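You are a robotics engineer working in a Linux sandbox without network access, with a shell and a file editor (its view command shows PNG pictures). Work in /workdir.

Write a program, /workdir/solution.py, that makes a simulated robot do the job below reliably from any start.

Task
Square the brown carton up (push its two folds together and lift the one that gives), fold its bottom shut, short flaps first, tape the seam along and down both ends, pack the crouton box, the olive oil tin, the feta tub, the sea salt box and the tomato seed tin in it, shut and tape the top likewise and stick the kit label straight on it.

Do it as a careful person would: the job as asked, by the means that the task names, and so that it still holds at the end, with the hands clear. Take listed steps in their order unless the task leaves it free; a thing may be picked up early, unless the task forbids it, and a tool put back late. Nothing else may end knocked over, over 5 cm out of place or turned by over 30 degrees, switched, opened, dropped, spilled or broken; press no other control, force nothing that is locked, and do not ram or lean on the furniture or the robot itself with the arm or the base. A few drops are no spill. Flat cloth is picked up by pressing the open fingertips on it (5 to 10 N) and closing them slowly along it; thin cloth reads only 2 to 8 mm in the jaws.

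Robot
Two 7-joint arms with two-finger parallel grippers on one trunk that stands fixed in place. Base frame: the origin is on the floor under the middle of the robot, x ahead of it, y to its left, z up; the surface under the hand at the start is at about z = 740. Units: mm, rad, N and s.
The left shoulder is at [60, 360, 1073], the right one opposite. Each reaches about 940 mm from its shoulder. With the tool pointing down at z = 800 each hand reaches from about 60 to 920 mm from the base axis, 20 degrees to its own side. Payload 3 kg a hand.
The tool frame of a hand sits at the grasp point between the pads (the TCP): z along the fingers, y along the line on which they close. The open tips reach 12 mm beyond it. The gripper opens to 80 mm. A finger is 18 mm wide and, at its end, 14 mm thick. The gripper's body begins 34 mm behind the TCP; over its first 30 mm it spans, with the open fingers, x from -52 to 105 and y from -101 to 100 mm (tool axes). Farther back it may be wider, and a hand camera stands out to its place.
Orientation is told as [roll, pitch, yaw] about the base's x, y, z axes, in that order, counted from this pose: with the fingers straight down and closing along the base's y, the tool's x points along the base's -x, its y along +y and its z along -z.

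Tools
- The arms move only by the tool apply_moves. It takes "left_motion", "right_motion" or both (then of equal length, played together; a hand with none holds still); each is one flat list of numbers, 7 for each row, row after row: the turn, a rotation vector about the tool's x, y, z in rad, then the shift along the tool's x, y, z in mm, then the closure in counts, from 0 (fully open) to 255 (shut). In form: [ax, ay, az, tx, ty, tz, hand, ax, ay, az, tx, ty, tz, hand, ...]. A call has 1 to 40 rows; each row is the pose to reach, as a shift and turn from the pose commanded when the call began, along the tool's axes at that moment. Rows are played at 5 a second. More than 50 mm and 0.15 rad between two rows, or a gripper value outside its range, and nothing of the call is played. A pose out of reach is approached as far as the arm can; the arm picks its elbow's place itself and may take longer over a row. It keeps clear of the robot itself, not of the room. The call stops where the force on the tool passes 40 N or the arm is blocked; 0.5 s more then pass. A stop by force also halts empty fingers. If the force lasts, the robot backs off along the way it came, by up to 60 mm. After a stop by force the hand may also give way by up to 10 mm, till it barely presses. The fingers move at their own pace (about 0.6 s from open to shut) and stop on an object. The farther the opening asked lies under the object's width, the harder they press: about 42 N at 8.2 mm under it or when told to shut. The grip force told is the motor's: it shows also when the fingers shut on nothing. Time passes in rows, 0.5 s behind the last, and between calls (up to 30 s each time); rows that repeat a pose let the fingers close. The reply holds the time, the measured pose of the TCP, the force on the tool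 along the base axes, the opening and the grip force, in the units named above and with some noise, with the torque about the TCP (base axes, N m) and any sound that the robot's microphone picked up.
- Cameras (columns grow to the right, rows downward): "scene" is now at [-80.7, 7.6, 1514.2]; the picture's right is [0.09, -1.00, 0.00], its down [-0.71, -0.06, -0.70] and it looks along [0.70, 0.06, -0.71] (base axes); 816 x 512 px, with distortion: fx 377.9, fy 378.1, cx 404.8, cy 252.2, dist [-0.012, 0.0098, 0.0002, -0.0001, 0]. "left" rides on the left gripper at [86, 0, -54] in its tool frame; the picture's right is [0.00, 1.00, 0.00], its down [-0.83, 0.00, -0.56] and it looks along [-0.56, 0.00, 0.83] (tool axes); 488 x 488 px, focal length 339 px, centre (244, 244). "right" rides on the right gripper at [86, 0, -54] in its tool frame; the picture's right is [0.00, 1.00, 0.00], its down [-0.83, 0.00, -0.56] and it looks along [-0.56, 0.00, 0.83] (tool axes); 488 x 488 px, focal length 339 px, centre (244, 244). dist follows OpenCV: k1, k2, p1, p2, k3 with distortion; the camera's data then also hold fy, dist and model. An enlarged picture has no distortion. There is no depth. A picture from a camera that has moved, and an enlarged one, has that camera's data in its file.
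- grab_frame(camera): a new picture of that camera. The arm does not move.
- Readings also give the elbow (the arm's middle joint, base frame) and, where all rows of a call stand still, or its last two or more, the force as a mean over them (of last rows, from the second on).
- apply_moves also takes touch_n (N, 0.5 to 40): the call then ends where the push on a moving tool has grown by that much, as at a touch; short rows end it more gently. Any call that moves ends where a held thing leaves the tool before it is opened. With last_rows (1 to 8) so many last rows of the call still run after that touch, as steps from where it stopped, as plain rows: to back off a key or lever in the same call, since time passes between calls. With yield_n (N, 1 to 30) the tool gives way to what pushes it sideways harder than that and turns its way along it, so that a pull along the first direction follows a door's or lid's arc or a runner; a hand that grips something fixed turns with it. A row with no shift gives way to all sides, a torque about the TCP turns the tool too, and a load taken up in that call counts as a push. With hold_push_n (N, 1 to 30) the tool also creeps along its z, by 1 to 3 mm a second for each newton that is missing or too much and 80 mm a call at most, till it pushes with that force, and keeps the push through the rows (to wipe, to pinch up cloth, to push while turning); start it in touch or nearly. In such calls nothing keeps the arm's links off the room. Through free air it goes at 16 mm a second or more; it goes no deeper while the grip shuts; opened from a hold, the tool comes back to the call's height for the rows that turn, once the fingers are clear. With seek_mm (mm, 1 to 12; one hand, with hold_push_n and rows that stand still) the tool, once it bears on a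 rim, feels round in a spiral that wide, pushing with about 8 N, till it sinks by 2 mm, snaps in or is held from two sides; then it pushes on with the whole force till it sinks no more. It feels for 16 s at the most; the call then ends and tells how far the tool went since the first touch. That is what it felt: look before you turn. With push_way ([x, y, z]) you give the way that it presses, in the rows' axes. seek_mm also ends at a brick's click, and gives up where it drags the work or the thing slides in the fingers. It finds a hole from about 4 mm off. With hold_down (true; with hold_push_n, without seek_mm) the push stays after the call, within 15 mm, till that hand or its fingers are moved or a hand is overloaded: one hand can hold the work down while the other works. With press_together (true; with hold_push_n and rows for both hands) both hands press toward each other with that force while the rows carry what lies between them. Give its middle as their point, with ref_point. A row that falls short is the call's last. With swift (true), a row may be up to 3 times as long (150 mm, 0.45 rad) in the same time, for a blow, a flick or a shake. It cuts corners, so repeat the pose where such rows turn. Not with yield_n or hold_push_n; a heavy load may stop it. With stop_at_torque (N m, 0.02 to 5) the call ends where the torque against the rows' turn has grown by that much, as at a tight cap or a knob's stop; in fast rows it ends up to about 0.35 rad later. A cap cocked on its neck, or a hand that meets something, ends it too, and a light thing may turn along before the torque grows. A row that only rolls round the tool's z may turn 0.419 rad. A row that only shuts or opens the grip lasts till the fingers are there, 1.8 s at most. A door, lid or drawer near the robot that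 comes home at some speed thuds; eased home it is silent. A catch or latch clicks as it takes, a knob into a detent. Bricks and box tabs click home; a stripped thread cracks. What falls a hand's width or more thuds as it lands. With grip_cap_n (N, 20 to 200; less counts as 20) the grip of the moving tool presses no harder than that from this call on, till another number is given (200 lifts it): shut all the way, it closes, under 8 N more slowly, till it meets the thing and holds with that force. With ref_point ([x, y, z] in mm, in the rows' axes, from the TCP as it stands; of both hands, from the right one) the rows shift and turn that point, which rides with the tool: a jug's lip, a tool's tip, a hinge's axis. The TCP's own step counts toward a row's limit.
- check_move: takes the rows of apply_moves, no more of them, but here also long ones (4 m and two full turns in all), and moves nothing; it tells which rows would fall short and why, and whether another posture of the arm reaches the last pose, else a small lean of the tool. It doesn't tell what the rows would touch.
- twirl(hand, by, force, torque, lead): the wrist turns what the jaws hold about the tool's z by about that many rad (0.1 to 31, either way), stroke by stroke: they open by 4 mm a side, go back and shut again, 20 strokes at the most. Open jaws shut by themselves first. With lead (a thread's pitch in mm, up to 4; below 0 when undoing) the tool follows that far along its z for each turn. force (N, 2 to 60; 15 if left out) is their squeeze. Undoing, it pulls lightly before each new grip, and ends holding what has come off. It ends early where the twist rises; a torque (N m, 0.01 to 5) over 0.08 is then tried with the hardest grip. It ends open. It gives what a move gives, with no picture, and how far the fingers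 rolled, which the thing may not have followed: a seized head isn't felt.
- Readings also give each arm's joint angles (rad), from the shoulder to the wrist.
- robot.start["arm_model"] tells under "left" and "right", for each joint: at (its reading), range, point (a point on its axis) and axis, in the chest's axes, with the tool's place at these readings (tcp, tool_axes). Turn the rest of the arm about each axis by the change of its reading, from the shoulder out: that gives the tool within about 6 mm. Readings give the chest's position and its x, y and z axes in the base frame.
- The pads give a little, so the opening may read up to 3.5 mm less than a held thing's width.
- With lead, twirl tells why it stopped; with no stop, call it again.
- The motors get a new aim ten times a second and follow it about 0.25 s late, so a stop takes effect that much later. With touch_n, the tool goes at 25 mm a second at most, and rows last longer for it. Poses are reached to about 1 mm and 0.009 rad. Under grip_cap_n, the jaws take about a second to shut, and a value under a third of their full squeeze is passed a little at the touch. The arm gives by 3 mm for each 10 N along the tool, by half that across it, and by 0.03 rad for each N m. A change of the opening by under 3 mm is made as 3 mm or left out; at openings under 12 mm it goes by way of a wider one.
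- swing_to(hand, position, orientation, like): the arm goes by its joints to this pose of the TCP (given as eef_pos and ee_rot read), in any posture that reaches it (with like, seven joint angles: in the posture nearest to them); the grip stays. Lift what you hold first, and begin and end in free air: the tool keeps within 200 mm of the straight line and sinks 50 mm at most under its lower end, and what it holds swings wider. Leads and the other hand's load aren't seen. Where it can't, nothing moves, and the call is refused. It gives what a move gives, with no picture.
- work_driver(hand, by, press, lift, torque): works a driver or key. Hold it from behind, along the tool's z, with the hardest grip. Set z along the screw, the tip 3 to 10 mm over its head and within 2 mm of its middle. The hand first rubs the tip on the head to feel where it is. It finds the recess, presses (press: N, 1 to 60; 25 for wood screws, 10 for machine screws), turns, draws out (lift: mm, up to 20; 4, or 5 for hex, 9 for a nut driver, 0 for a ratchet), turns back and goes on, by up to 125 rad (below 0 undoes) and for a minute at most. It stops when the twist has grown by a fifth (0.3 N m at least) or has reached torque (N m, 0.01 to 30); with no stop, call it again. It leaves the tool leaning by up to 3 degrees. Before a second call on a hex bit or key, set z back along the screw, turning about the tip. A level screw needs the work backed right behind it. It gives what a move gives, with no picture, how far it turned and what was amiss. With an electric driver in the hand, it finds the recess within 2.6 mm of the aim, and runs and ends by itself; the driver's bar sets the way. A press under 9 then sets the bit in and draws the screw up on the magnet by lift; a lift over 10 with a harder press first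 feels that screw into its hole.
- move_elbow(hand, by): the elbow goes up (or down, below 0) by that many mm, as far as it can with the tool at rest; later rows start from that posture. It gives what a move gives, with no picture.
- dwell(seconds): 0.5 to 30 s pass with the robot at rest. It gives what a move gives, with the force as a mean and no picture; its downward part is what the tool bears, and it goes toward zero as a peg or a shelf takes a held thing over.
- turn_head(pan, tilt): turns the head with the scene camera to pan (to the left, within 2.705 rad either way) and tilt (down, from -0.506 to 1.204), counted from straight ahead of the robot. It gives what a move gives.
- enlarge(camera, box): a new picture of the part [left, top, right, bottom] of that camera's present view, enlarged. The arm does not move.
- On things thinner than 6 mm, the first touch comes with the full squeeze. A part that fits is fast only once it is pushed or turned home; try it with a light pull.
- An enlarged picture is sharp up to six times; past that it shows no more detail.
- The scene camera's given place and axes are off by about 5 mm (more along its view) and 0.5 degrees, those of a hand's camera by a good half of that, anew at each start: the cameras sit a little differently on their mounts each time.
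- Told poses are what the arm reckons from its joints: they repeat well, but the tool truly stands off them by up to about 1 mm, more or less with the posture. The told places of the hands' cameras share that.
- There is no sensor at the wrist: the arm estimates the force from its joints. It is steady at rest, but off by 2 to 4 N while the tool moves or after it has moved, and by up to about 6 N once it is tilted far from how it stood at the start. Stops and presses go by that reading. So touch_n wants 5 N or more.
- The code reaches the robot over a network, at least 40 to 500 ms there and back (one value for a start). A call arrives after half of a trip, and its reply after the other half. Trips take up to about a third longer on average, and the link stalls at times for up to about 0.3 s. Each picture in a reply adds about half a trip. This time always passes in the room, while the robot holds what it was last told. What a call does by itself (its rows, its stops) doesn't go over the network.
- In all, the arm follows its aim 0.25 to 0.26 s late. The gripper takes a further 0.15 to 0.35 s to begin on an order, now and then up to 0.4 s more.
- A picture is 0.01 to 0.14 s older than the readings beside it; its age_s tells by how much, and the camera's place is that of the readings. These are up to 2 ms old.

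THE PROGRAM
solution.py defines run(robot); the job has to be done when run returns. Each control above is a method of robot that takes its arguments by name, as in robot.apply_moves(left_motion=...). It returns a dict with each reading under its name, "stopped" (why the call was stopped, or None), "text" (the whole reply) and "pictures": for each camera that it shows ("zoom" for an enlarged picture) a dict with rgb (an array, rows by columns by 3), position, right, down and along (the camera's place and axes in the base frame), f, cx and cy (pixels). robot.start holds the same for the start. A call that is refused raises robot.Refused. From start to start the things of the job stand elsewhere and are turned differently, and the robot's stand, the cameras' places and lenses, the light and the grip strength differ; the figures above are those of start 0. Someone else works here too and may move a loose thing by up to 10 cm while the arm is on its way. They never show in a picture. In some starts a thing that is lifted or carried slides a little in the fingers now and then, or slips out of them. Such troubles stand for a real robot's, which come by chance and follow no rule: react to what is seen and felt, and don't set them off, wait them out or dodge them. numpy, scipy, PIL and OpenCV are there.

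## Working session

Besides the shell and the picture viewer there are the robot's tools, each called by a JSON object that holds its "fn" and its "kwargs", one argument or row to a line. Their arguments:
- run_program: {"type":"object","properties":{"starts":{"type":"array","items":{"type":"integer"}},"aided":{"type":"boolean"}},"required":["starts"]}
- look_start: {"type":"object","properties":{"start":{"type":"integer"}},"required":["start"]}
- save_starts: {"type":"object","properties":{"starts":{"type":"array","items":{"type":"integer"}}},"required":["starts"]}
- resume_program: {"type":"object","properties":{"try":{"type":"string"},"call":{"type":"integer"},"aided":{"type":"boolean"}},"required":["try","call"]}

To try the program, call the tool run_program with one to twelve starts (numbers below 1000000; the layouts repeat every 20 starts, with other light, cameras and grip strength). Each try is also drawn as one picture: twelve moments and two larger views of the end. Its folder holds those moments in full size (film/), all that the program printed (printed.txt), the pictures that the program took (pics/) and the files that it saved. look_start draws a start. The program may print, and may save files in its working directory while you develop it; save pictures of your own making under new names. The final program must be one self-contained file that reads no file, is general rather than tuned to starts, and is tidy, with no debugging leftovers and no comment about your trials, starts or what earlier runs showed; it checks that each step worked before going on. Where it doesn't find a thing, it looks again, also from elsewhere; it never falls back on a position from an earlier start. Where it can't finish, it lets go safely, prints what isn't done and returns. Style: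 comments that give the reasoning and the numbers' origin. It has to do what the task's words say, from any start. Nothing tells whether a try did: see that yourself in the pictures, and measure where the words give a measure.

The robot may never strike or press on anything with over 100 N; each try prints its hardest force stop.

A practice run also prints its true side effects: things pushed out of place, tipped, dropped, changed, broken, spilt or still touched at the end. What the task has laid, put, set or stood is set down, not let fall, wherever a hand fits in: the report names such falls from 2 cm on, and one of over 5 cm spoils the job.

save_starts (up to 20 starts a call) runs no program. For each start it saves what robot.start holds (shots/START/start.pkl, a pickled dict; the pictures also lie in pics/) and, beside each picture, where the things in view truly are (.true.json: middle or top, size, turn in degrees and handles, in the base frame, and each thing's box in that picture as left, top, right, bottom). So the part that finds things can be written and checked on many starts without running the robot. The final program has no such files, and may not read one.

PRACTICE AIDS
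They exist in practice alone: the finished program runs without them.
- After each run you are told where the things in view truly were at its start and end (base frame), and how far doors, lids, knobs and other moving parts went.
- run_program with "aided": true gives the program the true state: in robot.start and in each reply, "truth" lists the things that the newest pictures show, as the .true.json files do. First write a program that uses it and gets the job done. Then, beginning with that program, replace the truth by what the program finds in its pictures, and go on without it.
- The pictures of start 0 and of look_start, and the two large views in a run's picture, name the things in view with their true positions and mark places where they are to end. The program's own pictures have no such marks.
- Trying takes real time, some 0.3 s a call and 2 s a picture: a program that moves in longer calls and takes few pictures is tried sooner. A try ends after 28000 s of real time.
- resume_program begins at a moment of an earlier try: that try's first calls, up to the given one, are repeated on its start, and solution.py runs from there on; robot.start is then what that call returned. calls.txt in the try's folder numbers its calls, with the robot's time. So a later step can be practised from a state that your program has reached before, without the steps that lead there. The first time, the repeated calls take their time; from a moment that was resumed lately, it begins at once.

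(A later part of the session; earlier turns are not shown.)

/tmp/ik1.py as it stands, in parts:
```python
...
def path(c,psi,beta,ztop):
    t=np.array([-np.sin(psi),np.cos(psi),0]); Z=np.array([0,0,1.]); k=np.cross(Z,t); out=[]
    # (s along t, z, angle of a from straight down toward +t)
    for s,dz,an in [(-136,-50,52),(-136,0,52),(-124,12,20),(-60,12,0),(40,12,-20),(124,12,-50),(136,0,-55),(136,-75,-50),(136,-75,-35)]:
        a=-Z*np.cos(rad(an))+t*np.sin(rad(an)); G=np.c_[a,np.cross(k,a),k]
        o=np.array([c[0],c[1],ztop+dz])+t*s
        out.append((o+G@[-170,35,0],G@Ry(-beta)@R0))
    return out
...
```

View /tmp/p1.png

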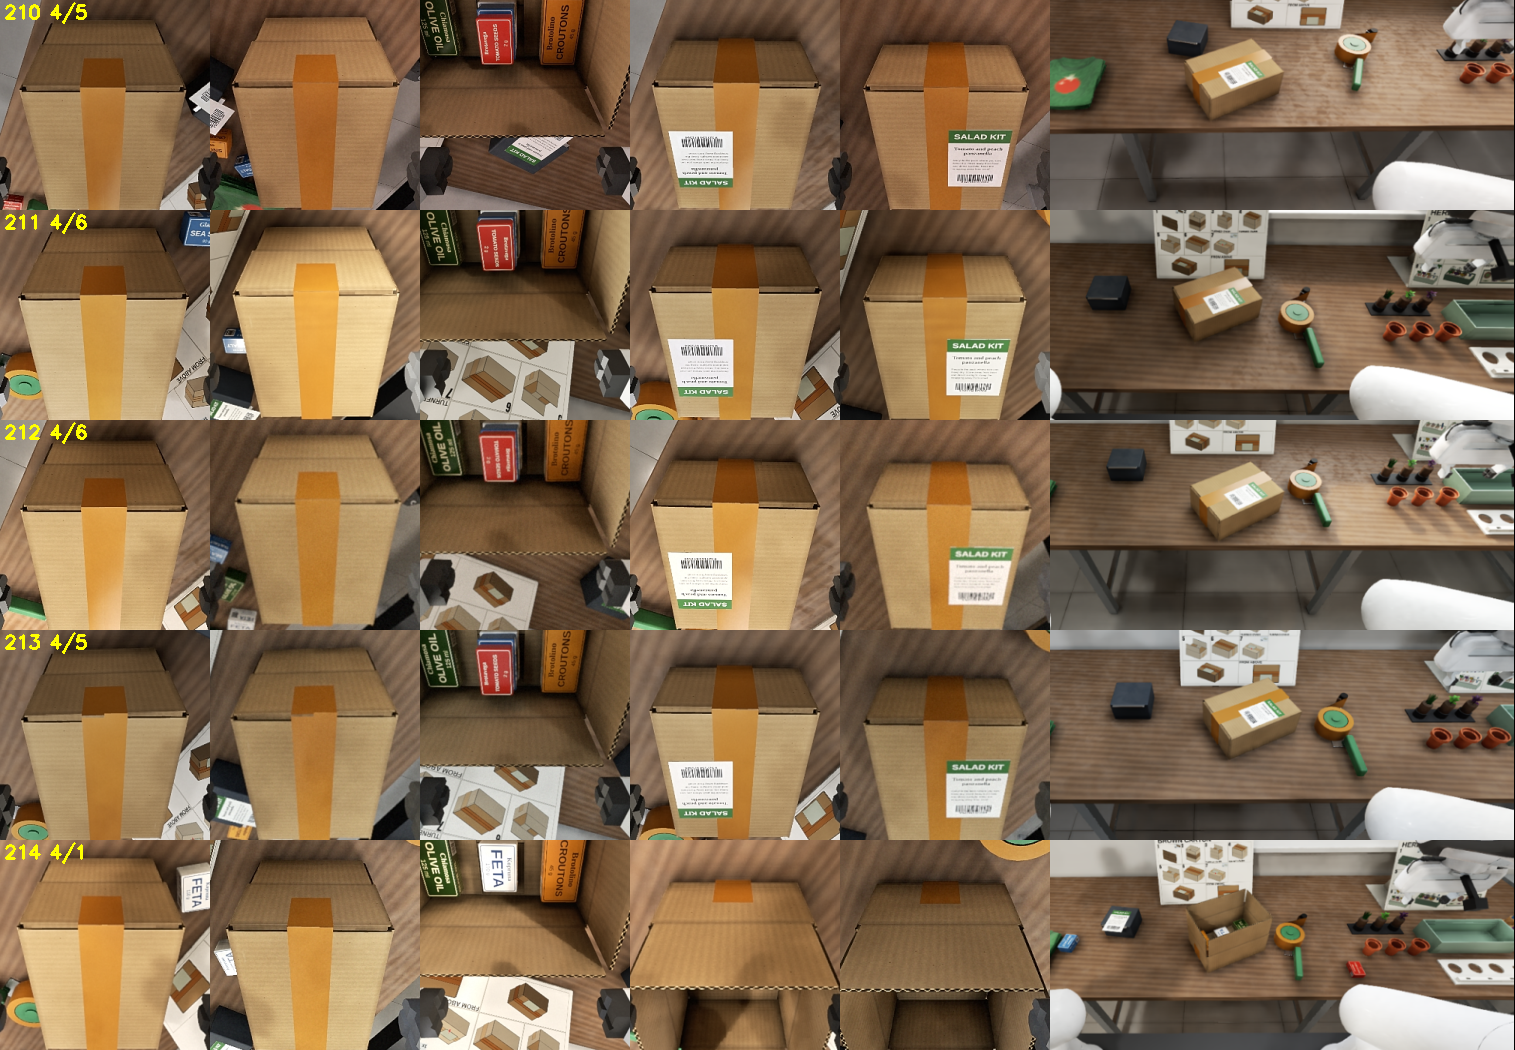

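View /tmp/p2.png

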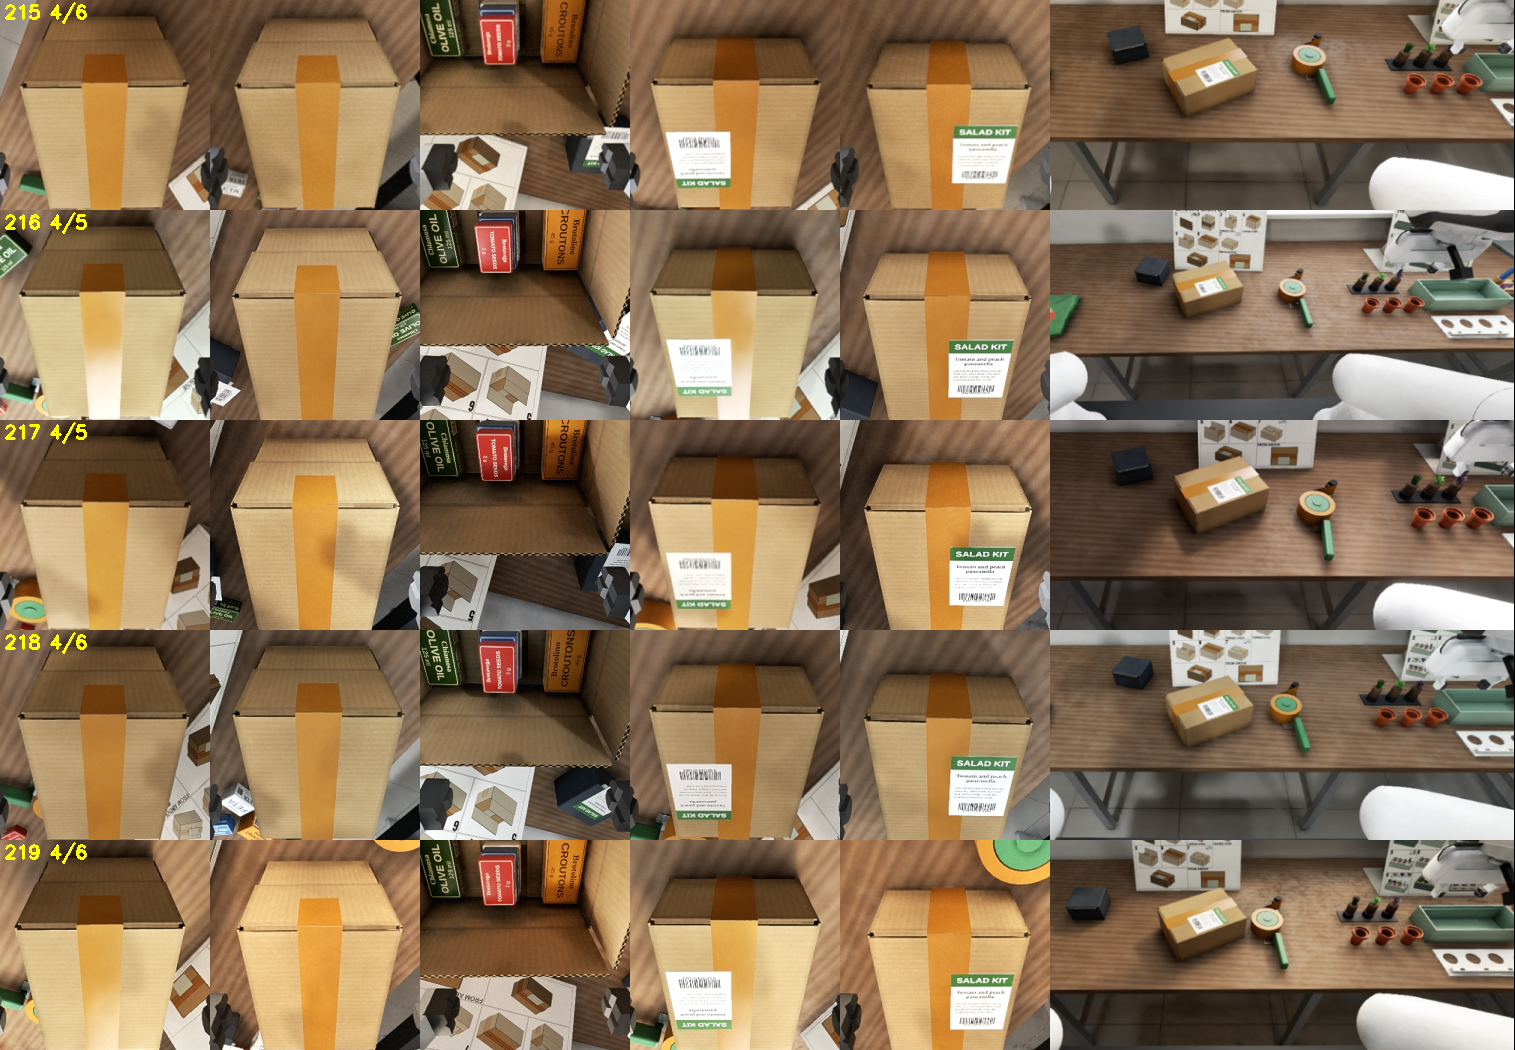

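```bash
cd /workdir && for d in runs/124_start*; do echo "$(basename $d) recoveries: $(grep -c dwell $d/calls.txt) at $(grep dwell $d/calls.txt | awk '{printf "%s(%ss) ", $1, $2}')"; done; grep -n "dwell" solution.py; ./py - <<'EOF'
import glob,os,cv2,numpy as np
def pics(s): return sorted(glob.glob(f'runs/124_start{s}/pics/*.png'),key=lambda f:int(os.path.basename(f).split('_')[0]))
fs=pics(214)[-15:]
ims=[]
for f in fs:
    x=cv2.resize(cv2.imread(f),(300,300),interpolation=cv2.INTER_AREA); cv2.putText(x,os.path.basename(f)[:-4],(4,18),0,.6,(0,255,255),2); ims.append(x)
cv2.imwrite('/tmp/p3.png',np.vstack([np.hstack(ims[i:i+5]) for i in (0,5,10)]))
EOF
tail -62 runs/124_start214/calls.txt | awk '{printf "%s %s %s | ", $1,$2,$4} NR%6==0{print ""}'
```

```text
124_start210 recoveries: 0 at 
124_start211 recoveries: 1 at 415(828.0s) 
124_start212 recoveries: 1 at 569(1037.9s) 
124_start213 recoveries: 0 at 
124_start214 recoveries: 1 at 451(778.6s) 
124_start215 recoveries: 0 at 
124_start216 recoveries: 0 at 
124_start217 recoveries: 1 at 478(963.1s) 
124_start218 recoveries: 0 at 
124_start219 recoveries: 0 at 
1869:        arms.take(arms.robot.dwell(seconds=1.5))  # jaws that have lost a thing shut, and the thing comes to rest
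396 716.5 swing_to | 397 718.2 swing_to | 398 719.8 swing_to | 399 721.0 apply_moves | 400 721.9 apply_moves | 401 722.1 grab_frame | 
402 723.6 swing_to | 403 724.8 apply_moves | 404 725.7 apply_moves | 405 725.9 grab_frame | 406 727.6 apply_moves | 407 728.8 apply_moves | 
408 730.3 apply_moves | 409 731.4 swing_to | 410 732.5 apply_moves | 411 733.5 apply_moves | 412 733.7 grab_frame | 413 735.2 apply_moves | 
414 736.4 apply_moves | 415 737.9 apply_moves | 416 739.0 swing_to | 417 740.1 apply_moves | 418 741.0 apply_moves | 419 741.2 grab_frame | 
420 742.9 apply_moves | 421 744.2 apply_moves | 422 745.7 apply_moves | 423 746.8 swing_to | 424 747.9 apply_moves | 425 748.8 apply_moves | 
426 749.0 grab_frame | 427 750.7 apply_moves | 428 751.9 apply_moves | 429 753.4 apply_moves | 430 754.5 swing_to | 431 755.6 apply_moves | 
432 756.5 apply_moves | 433 756.7 grab_frame | 434 758.2 apply_moves | 435 759.4 apply_moves | 436 760.9 apply_moves | 437 762.0 swing_to | 
438 763.1 apply_moves | 439 764.0 apply_moves | 440 764.2 grab_frame | 441 766.0 apply_moves | 442 767.2 apply_moves | 443 768.8 apply_moves | 
444 769.8 swing_to | 445 770.9 apply_moves | 446 771.8 apply_moves | 447 772.1 grab_frame | 448 773.6 apply_moves | 449 774.9 apply_moves | 
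450 776.5 apply_moves | 451 778.6 dwell | 452 781.4 apply_moves | 453 783.7 apply_moves | 454 785.4 swing_to | 455 787.1 apply_moves | 
456 788.0 swing_to | 457 789.1 apply_moves | 
```

View /tmp/p3.png

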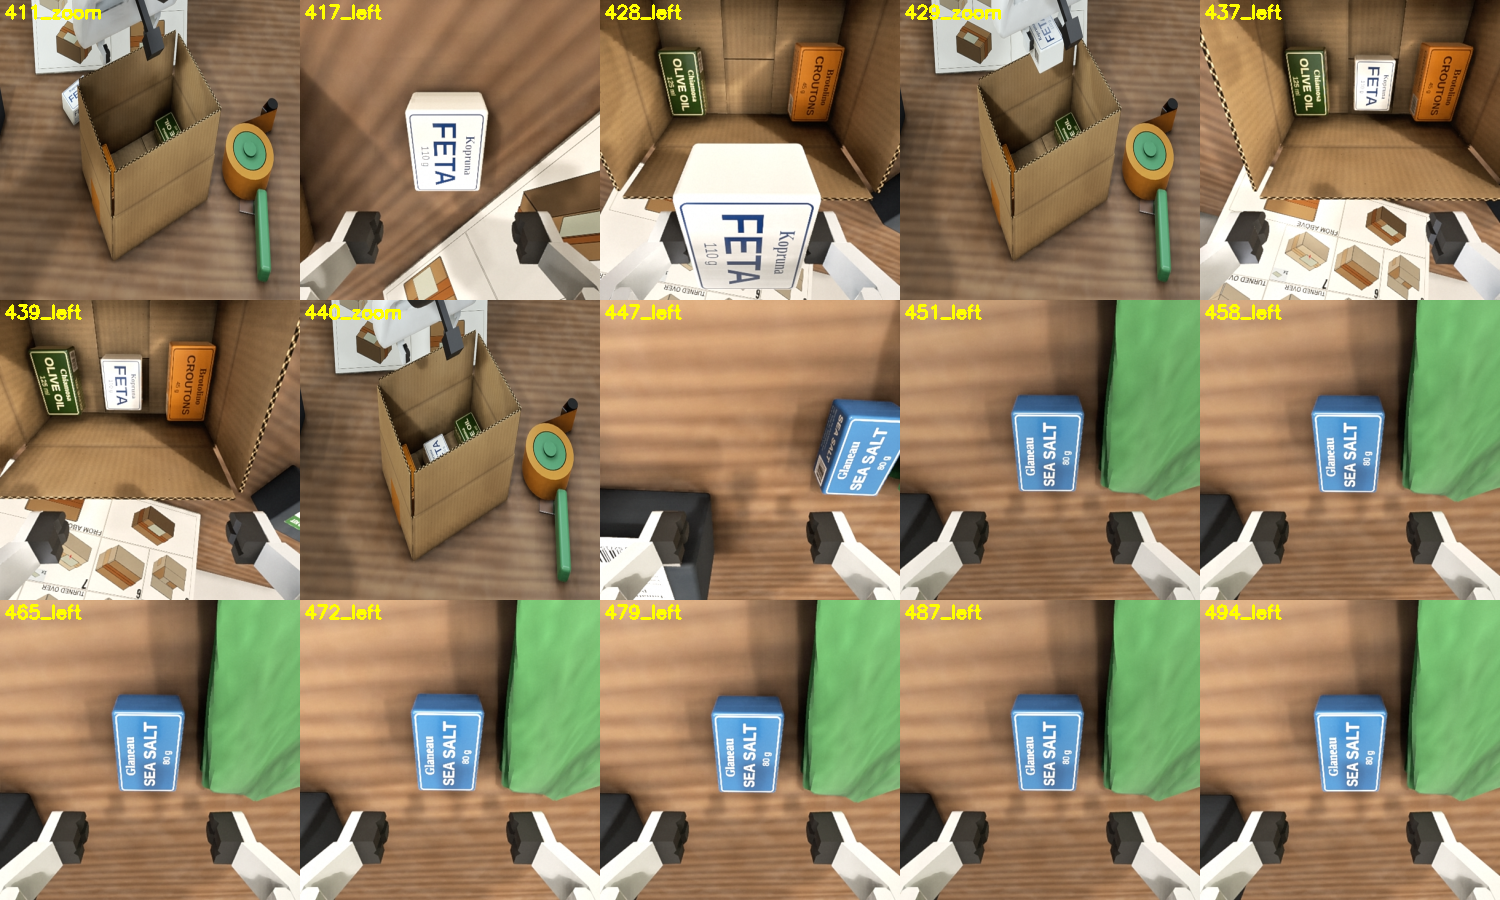

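```bash
cd /workdir && ./py - <<'EOF'
import glob,os,cv2,numpy as np
rows=[]
for s,call in ((211,415),(212,569),(217,478)):
    d=f'runs/124_start{s}'
    L=[l.split() for l in open(d+'/calls.txt') if l[:1].isdigit()]
    shots=[int(l[0]) for l in L if l[3] in ('grab_frame','enlarge')]
    fs=[f for f in sorted(glob.glob(d+'/pics/*.png'),key=lambda f:int(os.path.basename(f).split('_')[0])) if int(os.path.basename(f).split('_')[0])>0 and 'scene' not in f]
    n=sum(c<call for c in shots); print(s,len(shots),len(fs),n,' '.join(f'{l[0]}:{l[3][:5]}' for l in L if call-14<=int(l[0])<=call+6))
    ims=[]
    for i in range(n-3,n+11):
        x=cv2.resize(cv2.imread(fs[i]),(220,220),interpolation=cv2.INTER_AREA); cv2.putText(x,f'{s} c{shots[i]}'+(' after' if i>=n else ''),(4,16),0,.55,(0,255,255),2); ims.append(x)
    rows+= [np.hstack(ims[:7]),np.hstack(ims[7:])]
cv2.imwrite('/tmp/p4.png',np.vstack(rows))
EOF
cmp solution.py final_v124.py.bak && echo "solution.py is the tested build"
```

```text
211 114 113 66 401:apply 402:grab_ 403:swing 404:swing 405:apply 406:apply 407:apply 408:apply 409:apply 410:apply 411:apply 412:apply 413:grab_ 414:apply 415:dwell 416:apply 417:apply 418:swing 419:swing 420:swing 421:apply
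212 119 118 94 555:apply 556:swing 557:apply 558:grab_ 559:grab_ 560:enlar 561:swing 562:swing 563:apply 564:grab_ 565:apply 566:apply 567:apply 568:apply 569:dwell 570:apply 571:apply 572:apply 573:apply 574:apply 575:swing
217 105 104 81 464:swing 465:apply 466:grab_ 467:apply 468:grab_ 469:enlar 470:swing 471:swing 472:swing 473:swing 474:swing 475:swing 476:swing 477:swing 478:dwell 479:apply 480:apply 481:apply 482:apply 483:swing 484:swing
solution.py is the tested build
```

View /tmp/p4.png

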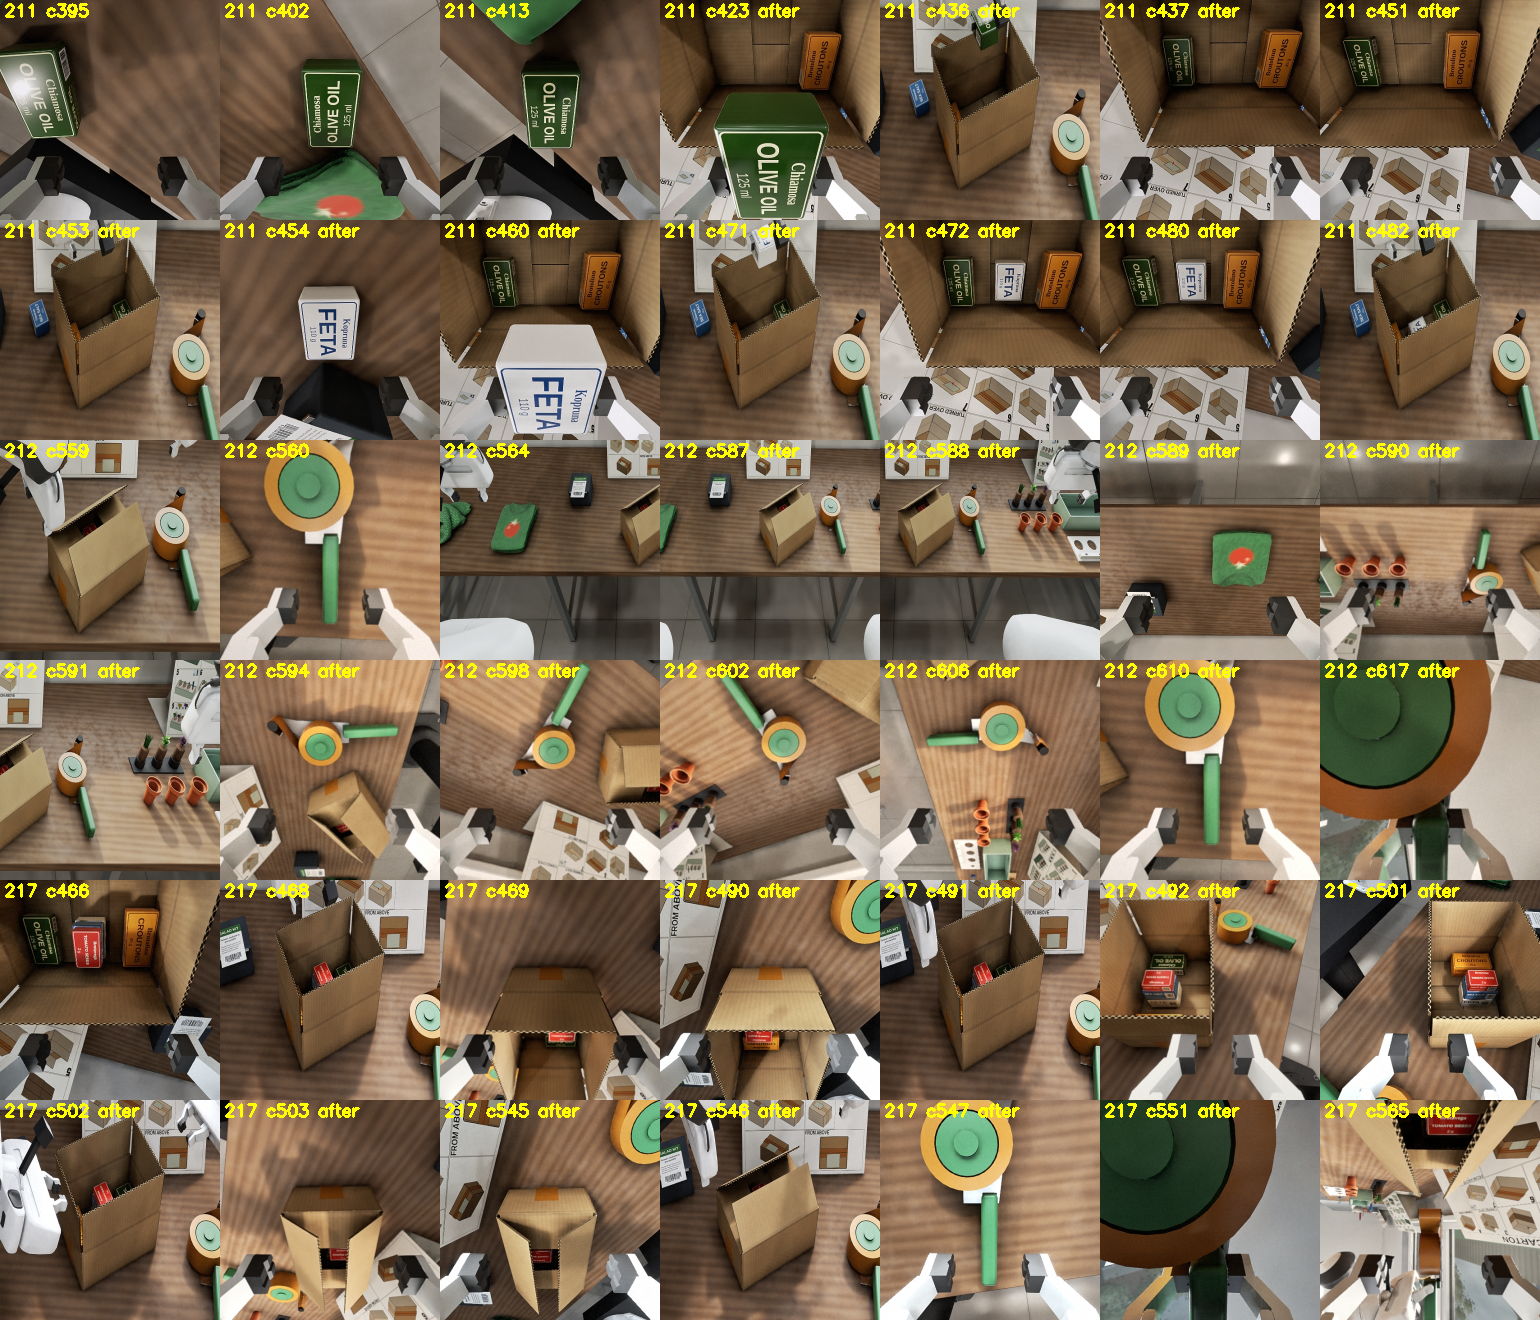

